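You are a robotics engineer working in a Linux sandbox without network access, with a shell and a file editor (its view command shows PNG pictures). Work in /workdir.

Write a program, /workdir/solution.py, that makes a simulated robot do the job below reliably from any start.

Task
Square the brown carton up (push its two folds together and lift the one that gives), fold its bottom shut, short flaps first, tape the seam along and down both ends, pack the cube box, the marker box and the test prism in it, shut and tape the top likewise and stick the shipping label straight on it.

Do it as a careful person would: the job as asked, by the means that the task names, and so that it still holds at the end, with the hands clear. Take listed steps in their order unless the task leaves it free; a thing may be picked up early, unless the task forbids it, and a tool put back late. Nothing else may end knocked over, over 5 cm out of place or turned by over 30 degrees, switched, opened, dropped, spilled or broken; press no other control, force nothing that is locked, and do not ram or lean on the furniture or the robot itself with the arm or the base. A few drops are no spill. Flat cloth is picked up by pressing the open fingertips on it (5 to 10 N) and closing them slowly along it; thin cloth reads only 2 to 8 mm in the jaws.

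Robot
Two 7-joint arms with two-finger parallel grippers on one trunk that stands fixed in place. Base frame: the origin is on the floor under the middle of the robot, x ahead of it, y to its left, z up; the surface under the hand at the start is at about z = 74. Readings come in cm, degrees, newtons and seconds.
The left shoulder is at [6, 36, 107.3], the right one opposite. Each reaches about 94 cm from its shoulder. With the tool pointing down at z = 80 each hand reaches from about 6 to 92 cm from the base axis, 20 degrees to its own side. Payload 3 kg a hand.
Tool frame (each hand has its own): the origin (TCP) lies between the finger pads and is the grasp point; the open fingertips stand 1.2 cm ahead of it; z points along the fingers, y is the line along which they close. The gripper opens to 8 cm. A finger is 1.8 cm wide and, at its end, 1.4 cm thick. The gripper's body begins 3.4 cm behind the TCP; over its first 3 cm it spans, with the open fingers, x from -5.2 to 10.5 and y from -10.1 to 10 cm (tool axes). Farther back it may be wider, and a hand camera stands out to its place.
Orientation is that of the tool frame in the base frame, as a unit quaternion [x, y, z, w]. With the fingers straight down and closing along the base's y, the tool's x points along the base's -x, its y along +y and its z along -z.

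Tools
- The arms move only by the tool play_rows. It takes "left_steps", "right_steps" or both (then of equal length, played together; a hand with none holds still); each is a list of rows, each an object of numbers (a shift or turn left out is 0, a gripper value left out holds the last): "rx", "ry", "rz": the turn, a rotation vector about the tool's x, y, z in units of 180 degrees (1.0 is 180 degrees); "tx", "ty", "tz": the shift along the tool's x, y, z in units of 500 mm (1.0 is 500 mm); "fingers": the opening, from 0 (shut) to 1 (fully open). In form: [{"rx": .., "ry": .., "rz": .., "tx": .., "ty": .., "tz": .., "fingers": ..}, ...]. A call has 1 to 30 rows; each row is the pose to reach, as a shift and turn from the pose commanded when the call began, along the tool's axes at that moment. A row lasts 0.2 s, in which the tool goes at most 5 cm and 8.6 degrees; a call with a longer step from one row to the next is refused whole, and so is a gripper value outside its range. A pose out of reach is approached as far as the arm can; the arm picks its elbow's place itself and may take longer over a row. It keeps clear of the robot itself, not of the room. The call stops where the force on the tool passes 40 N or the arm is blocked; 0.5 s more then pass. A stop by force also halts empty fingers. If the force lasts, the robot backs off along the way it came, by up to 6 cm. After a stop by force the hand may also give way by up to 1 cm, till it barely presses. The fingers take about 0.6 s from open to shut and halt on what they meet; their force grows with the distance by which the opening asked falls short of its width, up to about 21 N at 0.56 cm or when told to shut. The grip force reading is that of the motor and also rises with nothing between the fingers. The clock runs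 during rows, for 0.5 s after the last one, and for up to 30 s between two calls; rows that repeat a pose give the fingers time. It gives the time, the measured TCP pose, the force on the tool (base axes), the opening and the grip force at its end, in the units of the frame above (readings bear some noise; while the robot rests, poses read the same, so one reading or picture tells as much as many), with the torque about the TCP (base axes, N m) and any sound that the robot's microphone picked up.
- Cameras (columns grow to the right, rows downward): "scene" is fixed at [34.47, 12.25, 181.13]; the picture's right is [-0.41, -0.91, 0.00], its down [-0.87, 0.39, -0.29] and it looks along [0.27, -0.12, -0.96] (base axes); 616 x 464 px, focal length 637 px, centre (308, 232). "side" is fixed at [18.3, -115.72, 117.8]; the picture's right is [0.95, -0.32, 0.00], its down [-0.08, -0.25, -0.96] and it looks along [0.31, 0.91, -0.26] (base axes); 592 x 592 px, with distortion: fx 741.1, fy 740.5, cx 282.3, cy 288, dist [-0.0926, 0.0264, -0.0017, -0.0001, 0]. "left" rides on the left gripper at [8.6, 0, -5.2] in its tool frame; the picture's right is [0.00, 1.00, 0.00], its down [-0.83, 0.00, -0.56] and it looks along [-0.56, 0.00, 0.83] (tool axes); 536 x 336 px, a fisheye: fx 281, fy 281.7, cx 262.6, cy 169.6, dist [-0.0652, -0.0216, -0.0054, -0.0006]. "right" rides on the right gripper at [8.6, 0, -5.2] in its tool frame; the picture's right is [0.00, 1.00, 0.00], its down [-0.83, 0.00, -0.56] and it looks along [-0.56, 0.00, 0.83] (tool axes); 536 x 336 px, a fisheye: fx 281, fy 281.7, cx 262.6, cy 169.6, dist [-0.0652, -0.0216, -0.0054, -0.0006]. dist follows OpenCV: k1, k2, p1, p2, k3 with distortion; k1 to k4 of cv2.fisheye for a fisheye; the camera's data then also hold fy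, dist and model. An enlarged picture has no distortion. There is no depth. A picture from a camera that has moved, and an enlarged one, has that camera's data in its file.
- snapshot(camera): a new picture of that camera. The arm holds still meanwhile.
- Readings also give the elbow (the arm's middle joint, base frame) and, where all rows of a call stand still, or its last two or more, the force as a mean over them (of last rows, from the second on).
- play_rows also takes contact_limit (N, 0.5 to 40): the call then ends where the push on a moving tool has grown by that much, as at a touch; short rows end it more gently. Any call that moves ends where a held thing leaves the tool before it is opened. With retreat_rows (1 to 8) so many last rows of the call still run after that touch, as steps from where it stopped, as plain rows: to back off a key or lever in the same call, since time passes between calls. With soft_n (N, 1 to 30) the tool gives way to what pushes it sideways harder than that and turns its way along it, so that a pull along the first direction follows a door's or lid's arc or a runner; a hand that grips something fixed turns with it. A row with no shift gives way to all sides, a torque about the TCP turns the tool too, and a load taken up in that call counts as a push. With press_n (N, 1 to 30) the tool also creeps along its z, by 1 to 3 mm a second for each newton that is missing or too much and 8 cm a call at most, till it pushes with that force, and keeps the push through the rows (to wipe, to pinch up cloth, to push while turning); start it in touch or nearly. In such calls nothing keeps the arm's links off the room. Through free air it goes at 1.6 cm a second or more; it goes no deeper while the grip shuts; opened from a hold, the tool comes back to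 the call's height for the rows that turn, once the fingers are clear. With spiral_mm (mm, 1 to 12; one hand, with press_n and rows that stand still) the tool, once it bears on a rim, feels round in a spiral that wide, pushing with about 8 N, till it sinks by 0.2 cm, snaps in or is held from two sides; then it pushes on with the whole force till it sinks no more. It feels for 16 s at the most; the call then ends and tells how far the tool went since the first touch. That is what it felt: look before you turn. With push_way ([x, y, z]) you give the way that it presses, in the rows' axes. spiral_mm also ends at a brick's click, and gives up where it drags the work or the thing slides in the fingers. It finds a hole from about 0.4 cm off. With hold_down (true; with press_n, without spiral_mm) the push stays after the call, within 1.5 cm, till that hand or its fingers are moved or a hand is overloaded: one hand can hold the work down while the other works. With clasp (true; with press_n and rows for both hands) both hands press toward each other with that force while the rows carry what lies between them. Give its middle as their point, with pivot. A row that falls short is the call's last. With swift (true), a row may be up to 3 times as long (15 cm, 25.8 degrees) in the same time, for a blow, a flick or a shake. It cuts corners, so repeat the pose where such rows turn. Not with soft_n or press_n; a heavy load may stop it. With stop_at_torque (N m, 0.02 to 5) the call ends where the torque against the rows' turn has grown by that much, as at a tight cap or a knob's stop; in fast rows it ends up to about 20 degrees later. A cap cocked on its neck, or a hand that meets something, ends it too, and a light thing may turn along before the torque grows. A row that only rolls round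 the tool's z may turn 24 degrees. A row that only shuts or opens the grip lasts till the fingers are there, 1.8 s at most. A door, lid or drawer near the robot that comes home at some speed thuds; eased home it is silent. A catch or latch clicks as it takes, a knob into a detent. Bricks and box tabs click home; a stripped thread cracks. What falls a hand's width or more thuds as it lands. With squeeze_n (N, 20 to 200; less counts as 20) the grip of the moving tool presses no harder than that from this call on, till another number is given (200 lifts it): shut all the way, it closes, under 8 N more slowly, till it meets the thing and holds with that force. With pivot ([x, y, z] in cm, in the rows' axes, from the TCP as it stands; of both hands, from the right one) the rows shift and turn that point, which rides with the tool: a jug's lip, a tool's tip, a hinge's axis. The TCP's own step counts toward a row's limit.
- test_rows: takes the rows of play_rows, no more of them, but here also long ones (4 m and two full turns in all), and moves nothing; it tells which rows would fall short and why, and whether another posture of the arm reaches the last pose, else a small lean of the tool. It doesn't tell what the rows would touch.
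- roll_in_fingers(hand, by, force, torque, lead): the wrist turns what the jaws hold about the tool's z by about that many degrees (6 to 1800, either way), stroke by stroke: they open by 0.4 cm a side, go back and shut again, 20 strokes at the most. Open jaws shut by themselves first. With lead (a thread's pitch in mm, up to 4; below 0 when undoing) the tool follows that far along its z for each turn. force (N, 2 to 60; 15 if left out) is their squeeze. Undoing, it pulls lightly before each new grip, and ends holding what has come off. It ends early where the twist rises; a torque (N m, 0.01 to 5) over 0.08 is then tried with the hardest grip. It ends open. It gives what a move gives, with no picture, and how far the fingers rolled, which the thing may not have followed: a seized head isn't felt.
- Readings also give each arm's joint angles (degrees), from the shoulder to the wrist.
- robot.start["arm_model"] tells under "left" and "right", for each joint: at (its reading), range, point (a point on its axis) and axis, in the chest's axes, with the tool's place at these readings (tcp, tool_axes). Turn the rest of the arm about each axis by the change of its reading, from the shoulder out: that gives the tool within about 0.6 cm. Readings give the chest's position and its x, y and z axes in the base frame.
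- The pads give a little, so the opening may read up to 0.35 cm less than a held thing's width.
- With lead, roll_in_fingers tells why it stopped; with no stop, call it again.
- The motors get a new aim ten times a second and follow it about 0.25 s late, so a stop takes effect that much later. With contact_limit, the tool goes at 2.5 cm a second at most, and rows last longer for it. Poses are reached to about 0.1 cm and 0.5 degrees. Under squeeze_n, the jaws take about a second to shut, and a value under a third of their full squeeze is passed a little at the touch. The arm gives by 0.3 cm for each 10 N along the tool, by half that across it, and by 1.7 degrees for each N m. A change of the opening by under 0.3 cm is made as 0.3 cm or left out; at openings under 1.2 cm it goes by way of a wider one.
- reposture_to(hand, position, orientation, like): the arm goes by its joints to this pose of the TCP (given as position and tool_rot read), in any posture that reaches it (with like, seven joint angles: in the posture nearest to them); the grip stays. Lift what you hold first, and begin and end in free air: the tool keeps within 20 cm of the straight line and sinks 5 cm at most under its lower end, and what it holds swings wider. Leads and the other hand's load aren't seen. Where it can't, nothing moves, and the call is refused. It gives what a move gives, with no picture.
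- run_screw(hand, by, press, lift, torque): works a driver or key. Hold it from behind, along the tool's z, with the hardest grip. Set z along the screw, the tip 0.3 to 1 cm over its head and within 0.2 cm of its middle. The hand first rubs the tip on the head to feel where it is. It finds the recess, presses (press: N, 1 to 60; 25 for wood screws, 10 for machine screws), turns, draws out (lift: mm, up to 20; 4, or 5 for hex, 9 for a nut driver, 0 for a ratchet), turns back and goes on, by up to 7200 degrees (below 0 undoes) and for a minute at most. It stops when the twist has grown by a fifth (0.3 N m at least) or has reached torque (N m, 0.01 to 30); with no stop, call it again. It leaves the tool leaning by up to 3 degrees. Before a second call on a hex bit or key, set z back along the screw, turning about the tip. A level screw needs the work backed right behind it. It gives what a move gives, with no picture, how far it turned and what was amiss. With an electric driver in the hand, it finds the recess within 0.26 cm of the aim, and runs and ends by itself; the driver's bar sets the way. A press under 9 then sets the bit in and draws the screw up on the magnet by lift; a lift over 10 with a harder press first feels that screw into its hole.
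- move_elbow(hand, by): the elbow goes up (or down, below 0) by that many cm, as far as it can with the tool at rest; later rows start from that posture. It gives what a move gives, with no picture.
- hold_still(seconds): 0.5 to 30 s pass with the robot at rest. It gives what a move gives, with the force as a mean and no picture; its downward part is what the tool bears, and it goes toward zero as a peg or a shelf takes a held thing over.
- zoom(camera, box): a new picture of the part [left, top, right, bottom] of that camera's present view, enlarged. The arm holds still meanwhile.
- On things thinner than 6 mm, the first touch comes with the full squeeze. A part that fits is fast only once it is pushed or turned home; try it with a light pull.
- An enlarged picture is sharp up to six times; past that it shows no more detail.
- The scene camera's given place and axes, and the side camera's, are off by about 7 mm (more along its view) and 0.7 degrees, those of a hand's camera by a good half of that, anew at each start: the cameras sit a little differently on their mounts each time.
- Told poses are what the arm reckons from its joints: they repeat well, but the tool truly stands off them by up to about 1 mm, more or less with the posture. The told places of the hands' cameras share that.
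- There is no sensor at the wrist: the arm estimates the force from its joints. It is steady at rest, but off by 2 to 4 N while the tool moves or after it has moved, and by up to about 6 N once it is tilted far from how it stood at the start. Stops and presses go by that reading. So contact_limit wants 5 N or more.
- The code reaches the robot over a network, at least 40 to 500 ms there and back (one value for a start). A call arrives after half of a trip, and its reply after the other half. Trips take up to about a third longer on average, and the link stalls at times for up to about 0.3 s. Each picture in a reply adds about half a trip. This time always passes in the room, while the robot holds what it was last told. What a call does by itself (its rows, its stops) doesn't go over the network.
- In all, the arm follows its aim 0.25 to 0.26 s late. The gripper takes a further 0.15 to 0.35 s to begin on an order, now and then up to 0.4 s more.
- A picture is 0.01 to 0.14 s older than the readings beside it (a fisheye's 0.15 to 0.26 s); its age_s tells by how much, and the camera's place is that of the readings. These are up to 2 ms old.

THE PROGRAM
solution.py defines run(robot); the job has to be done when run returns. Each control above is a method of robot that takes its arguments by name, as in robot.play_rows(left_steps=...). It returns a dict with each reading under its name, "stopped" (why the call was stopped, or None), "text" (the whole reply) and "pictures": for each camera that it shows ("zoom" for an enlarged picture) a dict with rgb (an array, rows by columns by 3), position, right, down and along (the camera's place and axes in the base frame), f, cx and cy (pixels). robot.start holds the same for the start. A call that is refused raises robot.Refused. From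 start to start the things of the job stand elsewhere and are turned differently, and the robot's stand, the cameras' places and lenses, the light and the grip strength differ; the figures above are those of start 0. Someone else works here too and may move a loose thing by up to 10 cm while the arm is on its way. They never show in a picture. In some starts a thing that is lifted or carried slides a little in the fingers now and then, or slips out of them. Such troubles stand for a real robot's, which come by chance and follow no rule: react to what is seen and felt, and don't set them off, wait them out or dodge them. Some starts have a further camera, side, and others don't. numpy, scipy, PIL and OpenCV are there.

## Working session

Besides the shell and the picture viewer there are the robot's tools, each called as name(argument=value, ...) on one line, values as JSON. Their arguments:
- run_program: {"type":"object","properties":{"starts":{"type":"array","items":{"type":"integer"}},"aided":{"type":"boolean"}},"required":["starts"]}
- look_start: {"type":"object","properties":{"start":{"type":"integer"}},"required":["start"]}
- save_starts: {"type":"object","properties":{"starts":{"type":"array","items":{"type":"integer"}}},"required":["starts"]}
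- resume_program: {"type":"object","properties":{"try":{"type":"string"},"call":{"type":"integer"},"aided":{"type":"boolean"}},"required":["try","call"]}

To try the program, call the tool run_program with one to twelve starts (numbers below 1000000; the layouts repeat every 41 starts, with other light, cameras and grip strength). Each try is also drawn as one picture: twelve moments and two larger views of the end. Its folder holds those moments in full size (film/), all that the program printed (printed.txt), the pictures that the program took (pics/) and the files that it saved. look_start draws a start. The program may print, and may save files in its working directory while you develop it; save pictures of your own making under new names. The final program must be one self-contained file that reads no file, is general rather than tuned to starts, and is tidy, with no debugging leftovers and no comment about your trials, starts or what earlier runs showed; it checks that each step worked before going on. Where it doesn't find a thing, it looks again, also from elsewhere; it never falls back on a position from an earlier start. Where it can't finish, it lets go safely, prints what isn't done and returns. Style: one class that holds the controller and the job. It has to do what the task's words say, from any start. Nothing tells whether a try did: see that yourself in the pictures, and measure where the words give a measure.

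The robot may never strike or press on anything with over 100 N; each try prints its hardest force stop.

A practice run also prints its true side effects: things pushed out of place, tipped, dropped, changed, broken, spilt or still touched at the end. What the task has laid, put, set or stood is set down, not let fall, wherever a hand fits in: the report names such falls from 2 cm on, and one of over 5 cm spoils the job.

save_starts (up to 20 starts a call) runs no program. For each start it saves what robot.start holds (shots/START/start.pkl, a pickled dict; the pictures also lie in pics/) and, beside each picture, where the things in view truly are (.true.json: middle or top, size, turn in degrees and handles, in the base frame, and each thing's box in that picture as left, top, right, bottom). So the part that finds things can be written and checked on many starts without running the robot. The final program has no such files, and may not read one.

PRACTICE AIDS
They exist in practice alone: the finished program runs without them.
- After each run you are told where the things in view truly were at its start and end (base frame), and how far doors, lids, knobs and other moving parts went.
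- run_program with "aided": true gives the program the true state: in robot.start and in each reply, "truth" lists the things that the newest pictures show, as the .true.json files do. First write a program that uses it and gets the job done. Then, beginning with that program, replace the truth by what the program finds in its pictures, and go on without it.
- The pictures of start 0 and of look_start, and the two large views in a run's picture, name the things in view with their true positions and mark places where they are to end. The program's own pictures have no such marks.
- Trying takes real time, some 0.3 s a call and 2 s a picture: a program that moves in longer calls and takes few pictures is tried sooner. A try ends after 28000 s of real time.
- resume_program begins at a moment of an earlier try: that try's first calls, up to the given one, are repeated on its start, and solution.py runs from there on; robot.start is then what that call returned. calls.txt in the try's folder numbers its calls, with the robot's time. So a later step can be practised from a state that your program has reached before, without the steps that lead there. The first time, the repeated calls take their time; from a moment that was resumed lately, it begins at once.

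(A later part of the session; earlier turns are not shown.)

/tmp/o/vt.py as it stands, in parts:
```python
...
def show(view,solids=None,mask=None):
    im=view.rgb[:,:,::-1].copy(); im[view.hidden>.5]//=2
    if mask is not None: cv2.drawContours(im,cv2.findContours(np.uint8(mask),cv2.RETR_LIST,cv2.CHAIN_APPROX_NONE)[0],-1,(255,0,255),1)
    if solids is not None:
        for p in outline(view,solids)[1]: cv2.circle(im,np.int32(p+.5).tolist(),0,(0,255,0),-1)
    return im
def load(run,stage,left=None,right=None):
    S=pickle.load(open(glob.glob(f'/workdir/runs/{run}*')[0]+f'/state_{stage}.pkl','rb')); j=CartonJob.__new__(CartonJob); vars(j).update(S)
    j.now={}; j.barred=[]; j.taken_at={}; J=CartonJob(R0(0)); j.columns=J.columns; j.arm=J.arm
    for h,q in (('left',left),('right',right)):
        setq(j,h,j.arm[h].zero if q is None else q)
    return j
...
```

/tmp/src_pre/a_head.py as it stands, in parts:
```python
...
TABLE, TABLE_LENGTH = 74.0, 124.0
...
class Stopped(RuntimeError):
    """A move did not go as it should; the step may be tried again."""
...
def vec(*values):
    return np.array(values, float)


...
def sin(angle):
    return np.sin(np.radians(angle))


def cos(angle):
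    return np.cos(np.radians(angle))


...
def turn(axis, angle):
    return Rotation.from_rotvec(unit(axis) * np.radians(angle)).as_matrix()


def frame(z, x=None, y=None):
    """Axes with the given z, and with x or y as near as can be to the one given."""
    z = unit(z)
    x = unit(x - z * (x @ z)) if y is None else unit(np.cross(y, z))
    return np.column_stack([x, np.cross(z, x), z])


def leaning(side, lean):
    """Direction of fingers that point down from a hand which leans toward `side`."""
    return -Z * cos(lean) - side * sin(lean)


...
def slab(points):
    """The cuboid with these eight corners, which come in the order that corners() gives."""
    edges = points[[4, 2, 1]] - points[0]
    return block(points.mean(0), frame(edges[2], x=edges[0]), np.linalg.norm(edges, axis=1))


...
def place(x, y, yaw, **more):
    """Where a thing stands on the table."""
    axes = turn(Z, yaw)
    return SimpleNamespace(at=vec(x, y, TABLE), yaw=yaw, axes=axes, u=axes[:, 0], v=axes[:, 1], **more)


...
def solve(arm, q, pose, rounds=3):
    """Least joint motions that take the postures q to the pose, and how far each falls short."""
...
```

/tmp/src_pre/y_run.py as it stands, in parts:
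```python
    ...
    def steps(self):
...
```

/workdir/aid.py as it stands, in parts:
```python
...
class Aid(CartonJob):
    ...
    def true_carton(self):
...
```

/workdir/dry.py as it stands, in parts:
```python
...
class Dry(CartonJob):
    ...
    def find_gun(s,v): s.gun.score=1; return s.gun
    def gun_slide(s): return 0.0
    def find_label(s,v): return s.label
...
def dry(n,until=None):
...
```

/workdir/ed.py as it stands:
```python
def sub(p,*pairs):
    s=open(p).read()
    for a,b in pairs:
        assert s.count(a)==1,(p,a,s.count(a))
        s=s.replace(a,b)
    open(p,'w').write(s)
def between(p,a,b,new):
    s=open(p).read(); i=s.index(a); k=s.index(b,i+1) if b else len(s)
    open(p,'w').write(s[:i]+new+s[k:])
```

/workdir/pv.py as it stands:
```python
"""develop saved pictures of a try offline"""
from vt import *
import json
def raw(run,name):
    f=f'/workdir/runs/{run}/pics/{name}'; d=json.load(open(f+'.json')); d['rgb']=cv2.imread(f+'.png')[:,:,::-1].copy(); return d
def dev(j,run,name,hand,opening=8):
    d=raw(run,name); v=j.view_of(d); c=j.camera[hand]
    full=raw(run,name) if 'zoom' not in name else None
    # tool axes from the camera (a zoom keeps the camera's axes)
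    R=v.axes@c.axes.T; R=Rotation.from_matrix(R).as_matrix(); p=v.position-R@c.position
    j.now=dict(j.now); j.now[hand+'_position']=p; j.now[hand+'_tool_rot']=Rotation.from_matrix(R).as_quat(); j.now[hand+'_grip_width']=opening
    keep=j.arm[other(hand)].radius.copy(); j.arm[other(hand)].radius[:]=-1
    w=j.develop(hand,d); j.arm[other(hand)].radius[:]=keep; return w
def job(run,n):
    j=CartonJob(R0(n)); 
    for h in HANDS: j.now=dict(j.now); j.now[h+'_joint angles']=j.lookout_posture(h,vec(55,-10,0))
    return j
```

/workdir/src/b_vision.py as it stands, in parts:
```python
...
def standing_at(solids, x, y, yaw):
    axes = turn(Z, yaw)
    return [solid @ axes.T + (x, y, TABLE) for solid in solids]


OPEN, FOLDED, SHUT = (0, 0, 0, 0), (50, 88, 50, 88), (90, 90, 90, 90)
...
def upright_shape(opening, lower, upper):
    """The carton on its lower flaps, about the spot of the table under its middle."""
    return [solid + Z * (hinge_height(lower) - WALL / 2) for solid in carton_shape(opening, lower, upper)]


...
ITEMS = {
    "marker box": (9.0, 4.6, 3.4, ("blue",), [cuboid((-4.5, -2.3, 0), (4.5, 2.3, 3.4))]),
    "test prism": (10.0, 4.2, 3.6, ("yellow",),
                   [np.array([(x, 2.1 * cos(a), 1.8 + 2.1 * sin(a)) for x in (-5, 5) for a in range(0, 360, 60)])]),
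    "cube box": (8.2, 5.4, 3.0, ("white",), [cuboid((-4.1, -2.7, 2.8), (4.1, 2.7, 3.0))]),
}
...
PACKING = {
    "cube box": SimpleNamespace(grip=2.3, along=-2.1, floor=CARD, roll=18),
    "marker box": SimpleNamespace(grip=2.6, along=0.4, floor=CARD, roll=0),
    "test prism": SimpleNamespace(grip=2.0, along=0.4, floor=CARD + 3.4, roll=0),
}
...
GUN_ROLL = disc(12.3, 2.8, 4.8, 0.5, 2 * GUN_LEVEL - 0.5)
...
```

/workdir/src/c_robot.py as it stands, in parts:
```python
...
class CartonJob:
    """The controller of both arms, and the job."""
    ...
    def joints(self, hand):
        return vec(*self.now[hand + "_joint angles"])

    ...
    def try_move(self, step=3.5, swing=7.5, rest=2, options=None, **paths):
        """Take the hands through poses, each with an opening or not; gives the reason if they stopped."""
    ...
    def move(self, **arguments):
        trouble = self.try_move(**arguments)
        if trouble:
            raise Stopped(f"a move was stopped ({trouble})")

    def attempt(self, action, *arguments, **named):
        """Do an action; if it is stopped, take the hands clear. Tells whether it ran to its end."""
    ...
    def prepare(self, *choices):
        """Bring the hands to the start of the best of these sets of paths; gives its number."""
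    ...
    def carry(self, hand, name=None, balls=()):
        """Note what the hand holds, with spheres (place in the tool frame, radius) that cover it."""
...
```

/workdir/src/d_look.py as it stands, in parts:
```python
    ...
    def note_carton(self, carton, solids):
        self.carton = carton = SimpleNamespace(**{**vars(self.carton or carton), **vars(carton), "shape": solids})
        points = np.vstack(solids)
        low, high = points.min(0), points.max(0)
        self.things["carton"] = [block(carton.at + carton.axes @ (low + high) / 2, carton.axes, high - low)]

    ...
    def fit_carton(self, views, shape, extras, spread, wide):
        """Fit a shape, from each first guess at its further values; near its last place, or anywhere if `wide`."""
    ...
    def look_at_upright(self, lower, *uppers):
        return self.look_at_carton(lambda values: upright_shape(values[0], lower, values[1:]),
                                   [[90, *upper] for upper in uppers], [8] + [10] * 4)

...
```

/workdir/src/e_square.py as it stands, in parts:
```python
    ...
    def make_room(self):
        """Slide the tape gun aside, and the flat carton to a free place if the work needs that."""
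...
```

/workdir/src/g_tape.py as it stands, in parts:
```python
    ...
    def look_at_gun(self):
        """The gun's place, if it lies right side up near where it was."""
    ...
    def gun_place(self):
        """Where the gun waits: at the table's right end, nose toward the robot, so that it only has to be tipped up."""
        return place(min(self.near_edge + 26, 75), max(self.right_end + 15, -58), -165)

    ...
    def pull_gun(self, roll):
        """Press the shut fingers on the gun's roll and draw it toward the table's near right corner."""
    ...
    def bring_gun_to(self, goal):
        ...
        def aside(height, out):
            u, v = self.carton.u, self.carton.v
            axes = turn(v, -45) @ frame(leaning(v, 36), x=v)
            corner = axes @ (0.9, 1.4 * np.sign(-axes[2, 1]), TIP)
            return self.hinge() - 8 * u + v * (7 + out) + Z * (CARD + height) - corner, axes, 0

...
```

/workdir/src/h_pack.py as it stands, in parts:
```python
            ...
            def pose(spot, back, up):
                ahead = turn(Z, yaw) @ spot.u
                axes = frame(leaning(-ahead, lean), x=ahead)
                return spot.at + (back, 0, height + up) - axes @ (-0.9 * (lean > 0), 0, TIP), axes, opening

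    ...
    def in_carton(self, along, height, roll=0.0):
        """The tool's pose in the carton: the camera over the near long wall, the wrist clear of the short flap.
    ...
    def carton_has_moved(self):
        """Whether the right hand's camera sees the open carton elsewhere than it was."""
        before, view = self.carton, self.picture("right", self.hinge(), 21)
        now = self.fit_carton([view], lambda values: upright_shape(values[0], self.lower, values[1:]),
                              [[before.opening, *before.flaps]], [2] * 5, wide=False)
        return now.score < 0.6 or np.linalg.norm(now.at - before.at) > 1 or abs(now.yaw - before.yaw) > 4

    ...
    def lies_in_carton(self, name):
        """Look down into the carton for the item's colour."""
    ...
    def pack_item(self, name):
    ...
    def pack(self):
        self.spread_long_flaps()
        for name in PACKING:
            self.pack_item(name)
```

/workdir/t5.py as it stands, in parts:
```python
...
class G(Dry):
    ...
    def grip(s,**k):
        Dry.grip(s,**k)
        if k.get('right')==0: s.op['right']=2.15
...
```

```bash
cd /workdir; for r in 077_start39 081_start41 081_start66; do echo == $r; grep -n -B7 -A9 -m1 "\(box\|prism\|label\) slipped" runs/$r/log.txt | cut -c1-230; grep -c "box slipped" runs/$r/log.txt; done; cat aid.py
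```

```text
== 077_start39
316-## plan ['left'] 3.6 [array([ -21,   12,   24,  143,   -5,    6, -188])]
317-259 repo t730 l[59.2 30.8 89.3] F[-2.3  0.8 -0.3] g0.00 q[ -22   12   26  143   -8    6 -186] r[ 39.4 -36.  115. ] F[ 0.1 -0.7  1.8] g0.00 q[  6 -45  -8 147   1  73 -58]
318-260 hold t731 l[59.2 30.8 89.3] F[-2.2  0.8 -0.3] g0.00 q[ -22   12   26  143   -8    6 -186] r[ 39.4 -36.  115. ] F[-0.  -0.8  1.8] g0.00 q[  6 -45  -8 147   1  73 -58]
319-## item cube box [59.3 30.5] y-15 s0.95 true ([59.2, 30.7, 75.5], -15.0)
320-262 play t734 l[59.3 30.5 81.4] F[-2.2 -0.1 -1.2] g8.00 q[  -7   25    9  140  -17   -4 -177] r[ 39.4 -36.  115. ] F[-0.7 -0.6  1.5] g0.00 q[  6 -45  -8 147   1  73 -58]
321-263 play t737 l[59.3 30.5 76.4] F[-0.3  0.9 -0.7] g8.00 q[  -2   33    3  137  -18  -10 -176] r[ 39.4 -36.  115. ] F[-0.4 -0.7 -0. ] g0.00 q[  6 -45  -8 147   1  73 -58]
322-264 play t739 l[59.3 30.5 76.4] F[-0.6  1.   1.1] g5.26 q[  -2   33    4  137  -18  -10 -176] r[ 39.4 -36.  115. ] F[-0.4 -0.7 -0. ] g0.00 q[  6 -45  -8 147   1  73 -58]
323:## !! 265 the cube box slipped out of the hand: stopped in row 6 (left hand): the held thing left the tool; the commanded pose is now the measured one
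324-## STOPPED 265 in take_item: the cube box slipped out of the hand
325-266 play t744 l[59.3 30.5 89.9] F[-0.9  1.7 -1.6] g0.00 q[ -24   12   27  143   -8    7 -184] r[ 39.4 -36.  115. ] F[-1.5 -0.1  0.5] g2.50 q[  6 -45  -8 148   1  73 -58]
326-267 play t745 l[59.3 30.5 89.9] F[-0.9  1.6 -1.6] g2.50 q[ -24   12   27  143   -8    7 -184] r[ 39.4 -36.  115. ] F[-1.5 -0.1  0.5] g2.50 q[  6 -45  -8 148   1  73 -58]
327-268 play t748 l[ 58.3  30.7 101. ] F[-2.1 -0.8 -1.1] g2.50 q[ -29   -7   36  142   17   25 -202] r[ 39.4 -36.  115. ] F[-0.  -0.6 -0.7] g2.50 q[  6 -45  -8 148   1  73 -58]
328-## plan ['left'] 1.3 [array([ -7,  -2,  31, 117,   7,  78,  21])]
329-269 repo t755 l[ 50.  14. 108.] F[ 0.3  0.1 -1.5] g2.50 q[-13  -2  37 117   8  79  21] r[ 39.4 -36.  115. ] F[-0.5 -1.  -0.8] g2.50 q[  6 -45  -8 148   1  73 -58]
330-270 hold t756 l[ 50.  14. 108.] F[ 0.2  0.  -1.4] g2.50 q[-13  -2  37 117   8  79  21] r[ 39.4 -36.  115. ] F[-0.7 -1.1 -0.8] g2.50 q[  6 -45  -8 148   1  73 -58]
331-## item cube box [58.3 29.2] y164 s0.93 true ([58.3, 29.2, 75.5], -16.0)
332-## plan ['left'] 3.7 [array([ -27,   12,   31,  144,  -15,    6, -179])]
2
== 081_start41
405-310 repo t763 l[ 52.2   0.3 120.8] F[0.6 1.5 2.7] g7.96 q[ 39  -9   1 116 -12  50 -16] r[ 39.7 -36.  115. ] F[-1.1  0.2  1.8] g0.00 q[ 14 -45 -14 147  -4  72 -53]
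406-311 repo t765 l[51.4 20.4 89.7] F[ 0.2 -0.1  0.4] g7.96 q[ 33  11 -10 131 -16  53 -36] r[ 39.7 -36.  115. ] F[-0.7  0.4  0.3] g0.00 q[ 14 -45 -14 147  -4  72 -53]
407-312 hold t766 l[51.4 20.3 89.7] F[ 0.6  0.1 -0.5] g7.96 q[ 33  11 -10 131 -16  53 -36] r[ 39.7 -36.  115. ] F[-0.6  0.4  0.3] g0.00 q[ 14 -45 -14 147  -4  72 -53]
408-## item marker box [51.5 20.4] y110 s0.96 true ([51.3, 20.2, 75.7], 110.0)
409-314 play t769 l[51.5 20.5 81.6] F[-1.3 -1.4  1.1] g7.56 q[ 32  22 -10 131 -16  43 -34] r[ 39.7 -36.  115. ] F[-0.4  0.7  0.8] g0.00 q[ 14 -45 -14 147  -4  72 -53]
410-315 play t772 l[51.5 20.4 76.5] F[ 0.3 -1.5  1.4] g7.56 q[ 32  29  -9 129 -17  37 -32] r[ 39.7 -36.  115. ] F[-0.4  0.7  0.8] g0.00 q[ 14 -45 -14 147  -4  72 -53]
411-316 play t774 l[51.5 20.4 76.5] F[ 0.2 -1.6  1.7] g4.46 q[ 32  29  -9 129 -17  37 -32] r[ 39.7 -36.  115. ] F[-0.4  0.7  0.8] g0.00 q[ 14 -45 -14 147  -4  72 -53]
412:## !! 317 the marker box slipped out of the hand: stopped in row 6 (left hand): the held thing left the tool; the commanded pose is now the measured one
413-## STOPPED 317 in take_item: the marker box slipped out of the hand
414-318 play t777 l[51.5 20.5 90.6] F[-0.4 -1.  -0.8] g0.00 q[ 32  10  -8 131 -16  54 -36] r[ 39.7 -36.  115. ] F[-1.7 -0.5  0.2] g2.48 q[ 14 -45 -14 147  -4  72 -53]
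415-319 play t779 l[51.5 20.5 90.6] F[-0.4 -1.1 -0.8] g2.48 q[ 32  10  -8 131 -16  54 -36] r[ 39.7 -36.  115. ] F[-1.7 -0.6  0.2] g2.48 q[ 14 -45 -14 147  -4  72 -53]
416-320 play t782 l[ 51.8  19.5 101. ] F[ 0.7  0.2 -0.4] g2.48 q[ 32   1  -7 125 -15  69 -38] r[ 39.7 -36.  115. ] F[-1.6 -0.3  0. ] g2.48 q[ 14 -45 -14 147  -4  72 -53]
417-## plan ['left'] 0.6 [array([ 32,  -2,  -8, 117,   6,  78,  22])]
418-321 repo t784 l[ 50.  14. 108.] F[-0.5  0.2 -0.5] g2.48 q[ 30  -2  -6 117   6  78  22] r[ 39.7 -36.  115. ] F[-0.8 -0.6  2.1] g2.48 q[ 14 -45 -14 147  -4  72 -53]
419-322 hold t785 l[ 50.  14. 108.] F[-0.3  0.3 -0.8] g2.48 q[ 30  -2  -6 117   6  78  22] r[ 39.7 -36.  115. ] F[-0.6 -0.4  1.9] g2.48 q[ 14 -45 -14 147  -4  72 -53]
420-## item marker box [50.6 18.6] y109 s0.94 true ([50.5, 18.3, 75.7], 108.0)
421-## plan ['left'] 3.0 [array([ 31,  11,  -5, 131, -17,  53, -34])]
2
== 081_start66
333-## plan ['left'] 0.8 [array([ -4,  31,  -1, 100,  21,  60,  51])]
334-275 repo t654 l[69.2 36.2 89.5] F[-0.3  0.   1.7] g8.00 q[ -3  31  -1 100  22  60  50] r[ 45.9 -31.8 115. ] F[ 0.  -1.1 -0.1] g0.00 q[ 10 -32  -6 139   4  68 -55]
335-276 hold t655 l[69.1 36.1 89.6] F[0.1 0.4 1.3] g8.00 q[ -3  31  -1 100  21  60  50] r[ 45.9 -31.9 115. ] F[ 0.  -0.7 -0.5] g0.00 q[ 10 -32  -6 139   4  68 -55]
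336-## item marker box [69.2 35.9] y69 s0.94 true ([69.2, 36.0, 75.7], -111.0)
337-278 play t657 l[69.1 35.7 81.7] F[-0.9 -0.3  1.4] g7.60 q[ -3  39   0 100  24  52  49] r[ 45.9 -31.9 115. ] F[ 0.2 -0.6 -1.1] g0.00 q[ 10 -32  -6 139   4  68 -55]
338-279 play t660 l[69.1 35.8 76.7] F[ 0.2 -1.   2.6] g7.60 q[-4 45  0 98 25 48 47] r[ 45.9 -31.9 115. ] F[ 0.2 -0.6 -1.1] g0.00 q[ 10 -32  -6 139   4  68 -55]
339-280 play t662 l[69.1 35.8 76.7] F[ 0.1 -0.8  3.1] g4.46 q[-4 45  0 98 25 48 47] r[ 45.9 -31.9 115. ] F[ 0.2 -0.6 -1.1] g0.00 q[ 10 -32  -6 139   4  68 -55]
340:## !! 281 the marker box slipped out of the hand: stopped in row 6 (left hand): the held thing left the tool; the commanded pose is now the measured one
341-## STOPPED 281 in take_item: the marker box slipped out of the hand
342-282 play t665 l[69.1 35.7 90.7] F[-0.6  0.   1.1] g0.00 q[ -3  30  -2 100  22  60  52] r[ 45.9 -31.9 115. ] F[ 0.4 -0.4 -0.8] g2.50 q[ 10 -32  -6 139   4  68 -55]
343-283 play t667 l[69.1 35.7 90.7] F[-0.6  0.   1.1] g2.50 q[ -3  30  -2 100  22  60  52] r[ 45.9 -31.9 115. ] F[ 0.4 -0.4 -0.8] g2.50 q[ 10 -32  -6 139   4  68 -55]
344-284 play t669 l[ 69.5  36.7 101. ] F[-0.7  0.2  1.8] g2.50 q[-3 23 -3 95 20 72 56] r[ 45.9 -31.9 115. ] F[ 0.9 -0.5 -0.3] g2.50 q[ 10 -32  -6 139   4  68 -55]
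345-## plan ['left'] 0.8 [array([20, 18,  0, 91,  5, 85, 19])]
346-285 repo t671 l[ 62.  14. 108.] F[ 0.  -0.6  0.3] g2.50 q[20 18 -1 91  5 85 18] r[ 45.9 -32.  115. ] F[ 1.   0.  -0.1] g2.50 q[ 10 -32  -6 139   4  68 -55]
347-286 hold t672 l[ 62.  14. 108.] F[ 0.5 -0.7  1.3] g2.50 q[20 18 -1 91  5 85 18] r[ 45.9 -31.9 115. ] F[ 1.1 -0.1 -0.2] g2.50 q[ 10 -32  -6 139   4  68 -55]
348-## item marker box [69.2 36.1] y68 s0.86 true ([69.2, 36.0, 75.7], -111.0)
349-## plan ['left'] 1.1 [array([ 20,  26, -18, 114, -19,  36, -93])]
2


# ================================================================ development wrapper
import pickle, base64, traceback, time as _time
np.set_printoptions(precision=1, suppress=True, linewidth=200)


class Aid(CartonJob):
    def setup(self):
        self.T, self.ncall, self.saved, self.stage = {}, getattr(self, "ncall", 0), [], ""
        self.sounds, self.barred, self.taken_at = [], [], getattr(self, 'taken_at', {})
        for arm in self.arm.values():
            if len(arm.link) == 36:
                arm.link, arm.radius = np.insert(arm.link, 14, 4), np.insert(arm.radius, 14, 5.4)
                arm.ball = np.insert(arm.ball, 14, arm.point[4] - 4.3 * arm.axis[5], axis=0)
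                arm.ball[10], arm.radius[10] = arm.point[4] - 8.5 * arm.axis[5], 5.3

    def call(self, control, **a):
        try:
            r = CartonJob.call(self, control, **a)
        except self.robot.Refused as e:
            self.say("REFUSED %s %s %s: %s" % (control, a.get("hand"), np.round(a.get("like", 0)), str(e)[:200]), LOUDPLAN or control == "play_rows"); raise
        except Stopped as e:
            self.ncall += 1; self.say("!! %d %s: %s" % (self.ncall, e, self.now["stopped"])); raise
        self.ncall += 1
        for t in r.get("truth") or []:
            name = t["name"].replace("brown carton ", ""); old = self.T.get(name)
            if old and "centre" in t and (name in ITEMS and self.stage != "pack" and "2" not in self.stage and self.stage not in ("label", "tidy") or name == "label feeder") \
                    and np.linalg.norm(np.subtract(t["centre"], old["centre"])) > 1:
                self.say("JUMP %s %s -> %s calls %d..%d" % (name, old["centre"], t["centre"], old["n"], self.ncall))
            self.T[name] = dict(t, n=self.ncall)
        skip = ("hardest press", "stops so far", "stopped in", "time", "left_", "right_", "chest", "left joints", "right joints")
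        extra = [l for l in r["text"].split("\n") if not l.startswith(skip)]
        if control in ("play_rows", "reposture_to", "hold_still", "move_elbow"):
            line = "%d %s t%.0f " % (self.ncall, control[:4], r["time"]) + " ".join(
                "%s%s F%s g%.2f q%s" % (h[0], self.pose(h)[0], self.force(h), self.opening(h), self.joints(h).round().astype(int)) for h in HANDS)
            LOG.write(line + (" !%s %s" % (r["stopped"], extra) if r["stopped"] or extra else "") + "\n"); LOG.flush()
            usual = r["stopped"] and ("as much as was asked" in r["stopped"] or "held thing left" in r["stopped"])
            if r["stopped"] and not usual or [e for e in extra if "heard" not in e] or "thud" in r["text"]:
                self.say("! %d %s %s" % (self.ncall, (r["stopped"] or "")[:90], " ".join(extra)[:120]))
        return r

    def say(self, text, loud=True):
        LOG.write("## " + text + "\n"); LOG.flush()
        if loud: print(text)

    def develop(self, hand, picture):
        view = CartonJob.develop(self, hand, picture)
        self.saved.append((self.ncall, self.stage, hand, picture, {k: v for k, v in self.now.items() if k not in ("pictures", "truth")},
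                           {k: t for k, t in self.T.items() if t["n"] == self.ncall}))
        return view

    def plan(self, keep=None, **paths):
        cost, traces = CartonJob.plan(self, keep, **paths)
        self.costs = getattr(self, "costs", []) + [cost]
        self.say("plan %s %.1f %s" % (list(paths), cost, [t[0].round().astype(int) for t in traces.values()]), False)
        return cost, traces

    def prepare(self, *choices):
        self.costs = []
        try:
            best = CartonJob.prepare(self, *choices)
            import sys; who = sys._getframe(1).f_code.co_name
            if HOVER and who in ("open_walls", "drag_flat", "clasp", "pinch_and_stand", "at_long_flaps", "fold_short_flap", "swivel", "lay_tape", "stow_item", "stick_label"):
                for hand in choices[best]:
                    self.picture(hand); self.saved[-1] += (who, self.carton)
                t = self.T.get("inside"); self.say("hover %s est %s y%.0f | %s" % (who, self.carton.at[:2], self.carton.yaw, self.true_carton()), False)
                self.in_hand(who)
            return best
        finally:
            if min(self.costs) > 12: self.say("costs %s" % np.minimum(self.costs, 999).round().astype(int), LOUDPLAN)

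    def in_hand(self, tag):
        for hand in HANDS:
            t = self.T.get({"tape gun": "red tape gun", "label": "shipping label"}.get(self.held[hand], self.held[hand]))
            if t and t["n"] > self.ncall - 3:
                p, R = self.pose(hand)
                if self.held[hand] == "tape gun":
                    G = lambda x: GUN_GRIP[0] + GUN_GRIP[1] @ R.T @ (np.ravel(x)[:3] - p)
                    self.say("gun %s handle %s centre %s" % (tag, G(t.get("handles", t["centre"])), G(t["centre"])), LOUD)
                else:
                    self.say("held %s %s y%s t%s" % (self.held[hand], R.T @ (t["centre"] - p), t["yaw"], t["tilt"]), LOUD)

    def attempt(self, action, *a, **k):
        def told():
            try: action(*a, **k)
            except Stopped as e:
                self.say("STOPPED %d in %s: %s" % (self.ncall, action.__name__, str(e)[:150])); raise
        return CartonJob.attempt(self, told)

    def lay_tape(self):
        self.sounds = []; n = self.ncall
        CartonJob.lay_tape(self)
        if HOVER: self.call("snapshot", camera="right"); self.in_hand("after")

    def gun_slide(self):
        s = CartonJob.gun_slide(self); self.say("slide %.2f" % s, LOUD or s); self.in_hand("slide"); return s

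    def bare_stretches(self):
        b = CartonJob.bare_stretches(self); self.say("bare %d" % b, LOUD or b); return b

    def lies_in_carton(self, name):
        b = CartonJob.lies_in_carton(self, name); self.say("in carton %s %s" % (b, self.true_items()), LOUD or not b); return b

    def label_skew(self):
        s = CartonJob.label_skew(self); t = self.T["shipping label"]
        self.say("skew %.1f true %s %.0f" % (s, (vec(*t["centre"]) - self.carton.at) @ self.carton.axes, wrap(t["yaw"] + 90 - self.T["brown carton"]["yaw"]))); return s

    def true_carton(self):
        T = {k: t for k, t in self.T.items() if t["n"] > self.ncall - 3}
        o = ""
        if "brown carton" in T: t = T["brown carton"]; o += "C%s y%.0f t%d " % (t["centre"], t["yaw"], t["tilt"])
        if "inside" in T: o += "I%s " % T["inside"]["top"]
        o += "w%s " % [T[k + " wall"]["now"] for k in ("left", "right") if k + " wall" in T][:1]
        for e in ("bottom", "top"):
            o += e[0] + ",".join("%.0f" % T[k]["now"] if k in T else "-" for k in (s + " " + e + " flap" for s in ("front", "right", "back", "left"))) + " "
        return o

    def look_at_carton(self, *a, **k):
        try:
            c = CartonJob.look_at_carton(self, *a, **k)
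        except RuntimeError:
            self.say("LOST " + self.true_carton()); raise
        self.say("saw %s y%.1f o%.1f f%s s%.2f | %s" % (c.at[:2], c.yaw, c.opening, c.flaps.round(), c.score, self.true_carton()), False)
        return c

    def find_item(self, views, name):
        f, t = CartonJob.find_item(self, views, name), self.T.get(name)
        if self.stage != "survey":
            self.say("item %s %s true %s" % (name, f and "%s y%.0f s%.2f" % (f.at[:2], f.yaw, f.score), t and (t["centre"], t["yaw"])), LOUD)
        return f

    def true_items(self):
        c = self.carton
        return " ".join("%s%s y%.0f t%s" % (n[:4], (vec(*t["centre"]) - c.at) @ c.axes, wrap(t["yaw"] - c.yaw, 180), t.get("tilt"))
                        for n, t in self.T.items() if n in ITEMS and t["n"] > self.ncall - 3)

    def survey(self):
        CartonJob.survey(self)
        o = "tab %.0f %.0f %.0f leaf %s cam %s %s" % (self.near_edge, self.left_end, self.right_end, self.leaflet and self.leaflet.at[:2],
                                                      self.camera["left"].error, self.camera["right"].error)
        for f, n, dy, per in [(self.carton, "brown carton", 0, 360), (self.gun, "red tape gun", 0, 360), (self.label, "shipping label", -90, 360)] + [
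                (self.items.get(n), n, 90 * (n == "test prism"), 180) for n in ITEMS]:
            t = self.T.get(n)
            o += " %s:" % n[-6:] + ("NONE" if f is None else "-" if t is None else "%s%.0f" % (
                f.at[:2] - np.ravel(t.get("handles", t["centre"]))[:2], wrap(f.yaw - t["yaw"] - dy, per)))
        self.say(o, LOUD)

    def stages(self):
        return list(zip("survey room square stand splay short long tape turn pack short2 long2 tape2 label tidy".split(), self.steps().values()))

    def state(self):
        return {k: v for k, v in vars(self).items() if k not in ("robot", "now", "saved", "T")}

    def run(self):
        steps = self.stages(); names = [n for n, _ in steps]; done = []
        try:
            for name, step in steps[names.index(FIRST) if FIRST else 0:names.index(LAST) + 1 if LAST else None]:
                self.stage = name; t0 = _time.process_time()
                step()
                pickle.dump(self.state(), open("state_%s.pkl" % name, "wb"))
                self.say("== %s call %d t %.0f cpu %.0f" % (name, self.ncall, self.now["time"], _time.process_time() - t0), False); done.append("%s %d" % (name, self.ncall))
        except Exception as e:
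            self.say("FAILED in %s call %d: %s" % (self.stage, self.ncall, traceback.format_exc()[-420:] if not isinstance(e, RuntimeError) else e))
            LOG.write(traceback.format_exc()); LOG.flush()
            pickle.dump(self.state(), open("state_failed.pkl", "wb"))
            if isinstance(e, RuntimeError): self.give_up()
        print("done:", ", ".join(done))
        pickle.dump(self.saved, open("views.pkl", "wb"))


def run(robot):
    global LOG
    LOG = open("log.txt", "w")
    if STATE:
        job = Aid.__new__(Aid); vars(job).update(pickle.loads(base64.b64decode(STATE))); job.robot, job.now = robot, robot.start
    else:
        job = Aid(robot)
    job.setup()
    job.run()
```

```bash
cd /workdir; cat > e2.py <<'EOF'
import ed
ed.between('src/h_pack.py','    def stow_item(self, name, check):','    def lies_in_carton','''    def over_carton(self, path):
        """Bring the left hand to the start of a path that leads into the carton."""
        carton = self.carton
        solids = standing_at(carton.shape[::3] + carton.shape[2::3], *carton.at[:2], carton.yaw)
        self.things["carton"] = [slab(solid) for solid in solids]
        self.prepare({"left": path})

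    def pushing(self):
        """The poses that lower the shut fingers beside the carton's middle, and set them upright there."""
        return [self.in_carton(*point) for point in ((0, 6.5), (1.7, 6, -13), (1.7, 3.5, -13), (0.4, 3.4))]

    def push_to_end(self):
        """Spread the fingers in the carton's middle, to clear it; what they land on is first dragged aside."""
        push = self.pushing()
        for _ in range(4):
            self.move(step=1, swing=4, left=[(*pose, 0) for pose in push[:2]])
            if not self.try_move(step=0.2, options={"contact_limit": 8}, left=push[2:3]):
                break
            low = self.pose("left")[0][2] - TABLE - 0.25
            drag = (1.7, low, -13), (0, low - 0.25), (-2.1, low + 0.1, 18), (-2.1, 6.5, 18)
            self.move(step=0.4, swing=2, left=[self.in_carton(*point) for point in drag])
        self.move(step=0.4, swing=2, left=[(*push[3], opening) for opening in range(2, 9)])
        self.grip(left=6)

    def clear_middle(self):
        way_in = [self.in_carton(0, 26), self.in_carton(0, 14)]
        self.over_carton(way_in + self.pushing())
        self.move(step=1, left=[(*way_in[1], 0)])
        self.push_to_end()
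        self.move(step=2, left=way_in[::-1])

    def stow_item(self, name, check):
        """Set the held item down in the carton; one that goes to the end is pushed on, to make room for the next."""
        spot = PACKING[name]
        height = spot.floor + spot.grip * cos(spot.roll) + ITEMS[name][1] / 2 * sin(spot.roll) + 0.2
        path = [self.in_carton(0, 26), self.in_carton(0, 14), self.in_carton(0, height + 3),
                self.in_carton(spot.along, height + 1.5, spot.roll), self.in_carton(spot.along, height, spot.roll)]
        self.over_carton(path + self.pushing() * (spot.roll > 0))
        if check and self.carton_has_moved():
            raise Stopped("the carton has been moved")
        self.move(step=0.5, swing=3, options={"contact_limit": 15}, left=path[1:-1])
        self.try_move(step=0.3, options={"contact_limit": 8}, left=path[-1:])
        self.carry("left")
        self.grip(left=ITEMS[name][1] + 0.9)
        self.move(step=1, swing=4, left=path[:1:-1])
        if spot.roll:
            self.push_to_end()
        self.move(step=2, left=path[1::-1])

''')
ed.between('src/h_pack.py','    def pack_item(self, name):','    def pack(self):','''    def pack_item(self, name):
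        for _ in range(6):
            in_hand = self.held["left"]
            if in_hand or self.attempt(self.take_item, name):
                stowed = self.attempt(self.stow_item, name, check=not in_hand)
                self.look_at_upright(self.lower, self.carton.flaps)
                if not self.held["left"] and self.lies_in_carton(name):
                    if PACKING[name].roll and not stowed:
                        self.attempt(self.clear_middle)
                        self.look_at_upright(self.lower, self.carton.flaps)
                    return
        raise RuntimeError(f"the {name} could not be packed")

''')
EOF
python e2.py; grep -n "over_carton" src/*.py; grep -h -A12 "^.* play .*g6.3" runs/081_start6[24]/log.txt | cut -c1-110,180-330 | head -24
```

```text
src/g_tape.py:219:    def lay_gun_down(self, over_carton=True):
src/g_tape.py:222:        way.insert(0, shifted(way[0], Z * (hinge_height(self.lower) + 3) * over_carton))
src/g_tape.py:312:                self.lay_gun_down(over_carton=False)
src/h_pack.py:127:    def over_carton(self, path):
src/h_pack.py:153:        self.over_carton(way_in + self.pushing())
src/h_pack.py:164:        self.over_carton(path + self.pushing() * (spot.roll > 0))
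248 play t668 l[ 52.2 -12.2  77.6] F[0.8 0.9 4.9] g6.31 q[ 72  69 -48  71  59  87  58] r[ 39.9 -36.  115. ] F[
249 play t671 l[ 53.8 -13.5  80.6] F[-0.5 -0.2  2.1] g6.31 q[ 78  61 -49  85  68  71  45] r[ 39.9 -36.  115. ]
250 play t674 l[ 55.  -14.7  80. ] F[0.9 0.1 0.6] g0.00 q[ 79  59 -47  90  79  60  34] r[ 39.8 -36.  115. ] F[
251 play t677 l[ 55.  -14.6  77.5] F[0.6 0.6 0.2] g0.00 q[ 78  62 -45  89  80  58  33] r[ 39.9 -36.  115. ] F[
252 play t681 l[ 54.1 -13.8  77.4] F[-0.4  0.6  1.4] g8.00 q[ 76  64 -47  82  69  70  45] r[ 39.9 -36.  115. ]
253 play t683 l[ 54.1 -13.8  77.4] F[-0.4  0.6  1.5] g5.98 q[ 76  64 -47  82  69  70  45] r[ 39.9 -36.  115. ]
254 play t686 l[ 53.7 -13.5 100. ] F[-0.3 -0.1  0.3] g5.98 q[ 82  46 -59  83  57  85  54] r[ 39.9 -36.  115. ]
255 repo t690 l[ 39.8  10.  115. ] F[ 0.6 -0.8  0.4] g5.98 q[ 31 -28   5 137   6  64 -25] r[ 39.9 -36.  115. ]
256 hold t691 l[ 39.9  10.  115. ] F[ 0.6 -0.9  0.5] g5.98 q[ 31 -28   5 137   6  64 -25] r[ 39.9 -36.  115. ]
## saw [ 54.4 -13.3] y-41.1 o92.7 f[-43.  -0. -49.  -1.] s0.92 | C[59.5, -6.8, 79.2] y-41 t90 I[54.1, -13.0, 7
## plan ['left'] 1.4 [array([37, 26,  5, 84, 24, 71, 82])]
259 repo t696 l[ 53.1 -14.9 107. ] F[1.5 1.6 0.3] g5.98 q[35 26  8 84 23 71 83] r[ 39.9 -36.  115. ] F[ 1.4 -0
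260 play t698 l[ 53.1 -14.8 107. ] F[1.4 1.6 0.3] g8.00 q[35 26  8 84 23 71 83] r[ 39.9 -36.  115. ] F[ 1.3 -0
## in carton True cube[-8.2 -0.5  2.2] y-90 t0 mark[-26.2  21.4   1.7] y11 t0 test[-39.6  40.1   1.8] y-78 t0
```

```bash
cd /workdir; sed -i 's/self\.over_carton(/self.hover_over_carton(/; s/def over_carton(/def hover_over_carton(/' src/h_pack.py; python lint.py
cat > x18.py <<'EOF'

def _known(self):
    p = self.robot.start["pictures"]["left"]["position"]
    return any(np.linalg.norm(np.subtract(p, k)) < 0.05 for k in KNOWN)
KNOWN = [(44.1, 22.65, 105.31), START140]
def _moved(self):
    f = self.fit_carton
    def spy(*a, **k):
        c = f(*a, **k); self.say("check s%.2f d%s dy%.1f | %s" % (c.score, (c.at - self.carton.at)[:2], c.yaw - self.carton.yaw, self.true_carton())); return c
    self.fit_carton = spy
    try: return CartonJob.carton_has_moved(self)
    finally: del self.fit_carton
Aid.carton_has_moved = _moved
def _stow(self, name, check):
    if name != "cube box" or _known(self): return CartonJob.stow_item(self, name, check)
    r = np.random.default_rng(int(abs(self.robot.start["left_position"][0]) * 100))
    along, yaw, h = r.uniform(-1, 3), r.uniform(-50, 50), r.uniform(20, 24)
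    p = self.in_carton(along, h); p = (p[0], turn(Z, yaw) @ p[1])
    self.hover_over_carton([self.in_carton(0, 28), p]); self.move(step=1, left=[p]); self.carry("left"); self.grip(left=8)
    self.say("DROP %.1f %.0f %.0f" % (along, yaw, h)); raise Stopped("dropped")
Aid.stow_item = _stow
def _clear(self):
    CartonJob.clear_middle(self); self.lies_in_carton("cube box")
Aid.clear_middle = _clear
def _pull(self, roll):
    CartonJob.pull_gun(self, roll); self.say("PULL from %s" % roll)
Aid.pull_gun = _pull
def _look(self):
    g = CartonJob.look_at_gun(self); self.say("gun %s" % (g and "%s y%.0f s%.2f" % (g.at[:2], g.yaw, g.score)), self.stage == "room" and not _known(self) or g is None); return g
Aid.look_at_gun = _look
def _room(self):
    if not _known(self):
        self.bring_gun_to(self.gun_place())
        self.attempt(self.slide_gun, place(77, max(self.right_end + 13, -58), 110)); g = self.look_at_gun()
        if g: self.attempt(self.pull_gun, g.at + g.axes @ GUN_ROLL.mean(0))
    CartonJob.make_room(self)
Aid.make_room = _room
EOF
P=$(python -c "import json;print(json.load(open('runs/092_start140/pics/000_left.json'))['position'])"); sed -i "s/START140/$P/" x18.py; cat > t6.py <<'EOF'
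from dry import *
# carton turned to -15 in layout 5: is the rest feasible
j=dry(5,'pack'); j.lower=SHUT; j.carton_has_moved=lambda: False
j.note_carton(place(55.3,-11.3,-15,opening=92,flaps=vec(-43,0,-49,0)),upright_shape(92,SHUT,(-43,0,-49,0))); j.notes=[]
j.spread_long_flaps=lambda: None
for name,step in list(zip("survey room square stand splay short long tape turn pack short2 long2 tape2 label tidy".split(),j.steps().values()))[9:]:
    j.stage=name; step()
    if name=='pack': j.clear_middle()
print(j.notes)
EOF
sed -i 's/    def gun_slide(s): return 0.0/    def gun_slide(s): return 0.0\n    def carton_has_moved(s): return False/' dry.py
cat > t7.py <<'EOF'
from pv import *
run='092_start128'; j=job(run,128); vars(j).update(pickle.load(open('v/j128.pkl','rb')))
shape=lambda v: upright_shape(v[0],SHUT,v[1:]); sp=[8]+[10]*4
w=dev(j,run,'383_zoom','left',4.6); q=solve(j.arm['left'],j.joints('left')[None],j.pose('left'),30)[0][0]; j.now['left_joint angles']=q
along=frame(leaning(X,20),x=-X).T@X
j.carry('left','marker box',[(along*9*s,3) for s in(-.3,0,.3)])
W=[dev(j,run,'383_zoom','left',4.6),dev(j,run,'384_zoom','right',5.5)]
c=j.fit_carton(W,shape,[[90,*j.carton.flaps]],sp,False); print(c.at,c.yaw,c.flaps,c.score)
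cv2.imwrite('v/t00.png',show(W[0],standing_at(shape([c.opening,*c.flaps]),*c.at[:2],c.yaw)))
for n in('321_zoom','360_zoom','384_zoom'):
    w=dev(j,run,n,'right',5.5); j.picture=lambda *a: w; print(n,j.carton_has_moved())
EOF
export OMP_NUM_THREADS=1; python t6.py & python t7.py; wait
```

```text
lint done 2410 lines, longest 120
[ 55.23 -11.27  74.  ] -14.675788110173443 [-42.94  -2.69 -44.94   2.46] 0.9226932668329177
321_zoom True
360_zoom False
384_zoom False
['pack:drag_item left ball23 feeder -0', 'pack:DRAG cube [-6.  4.] 0', 'tape2:play:steady left ball20 feeder -1', 'tape2:play:let go left ball20 feeder -1']
```

View /workdir/v/t00.png

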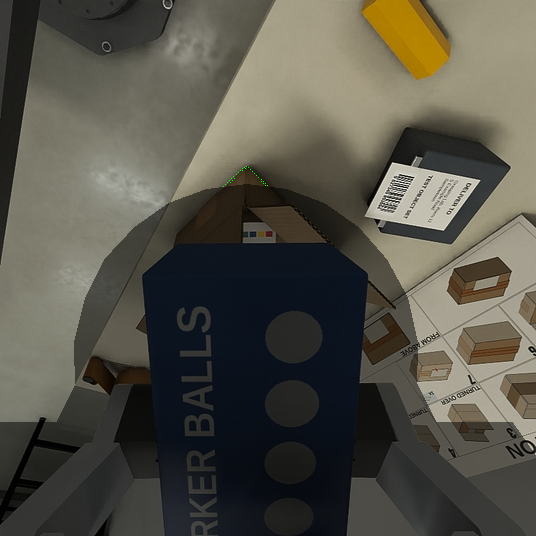

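```bash
cd /workdir; ./mk last=pack quiet x18.py
```

```text
(no output)
```

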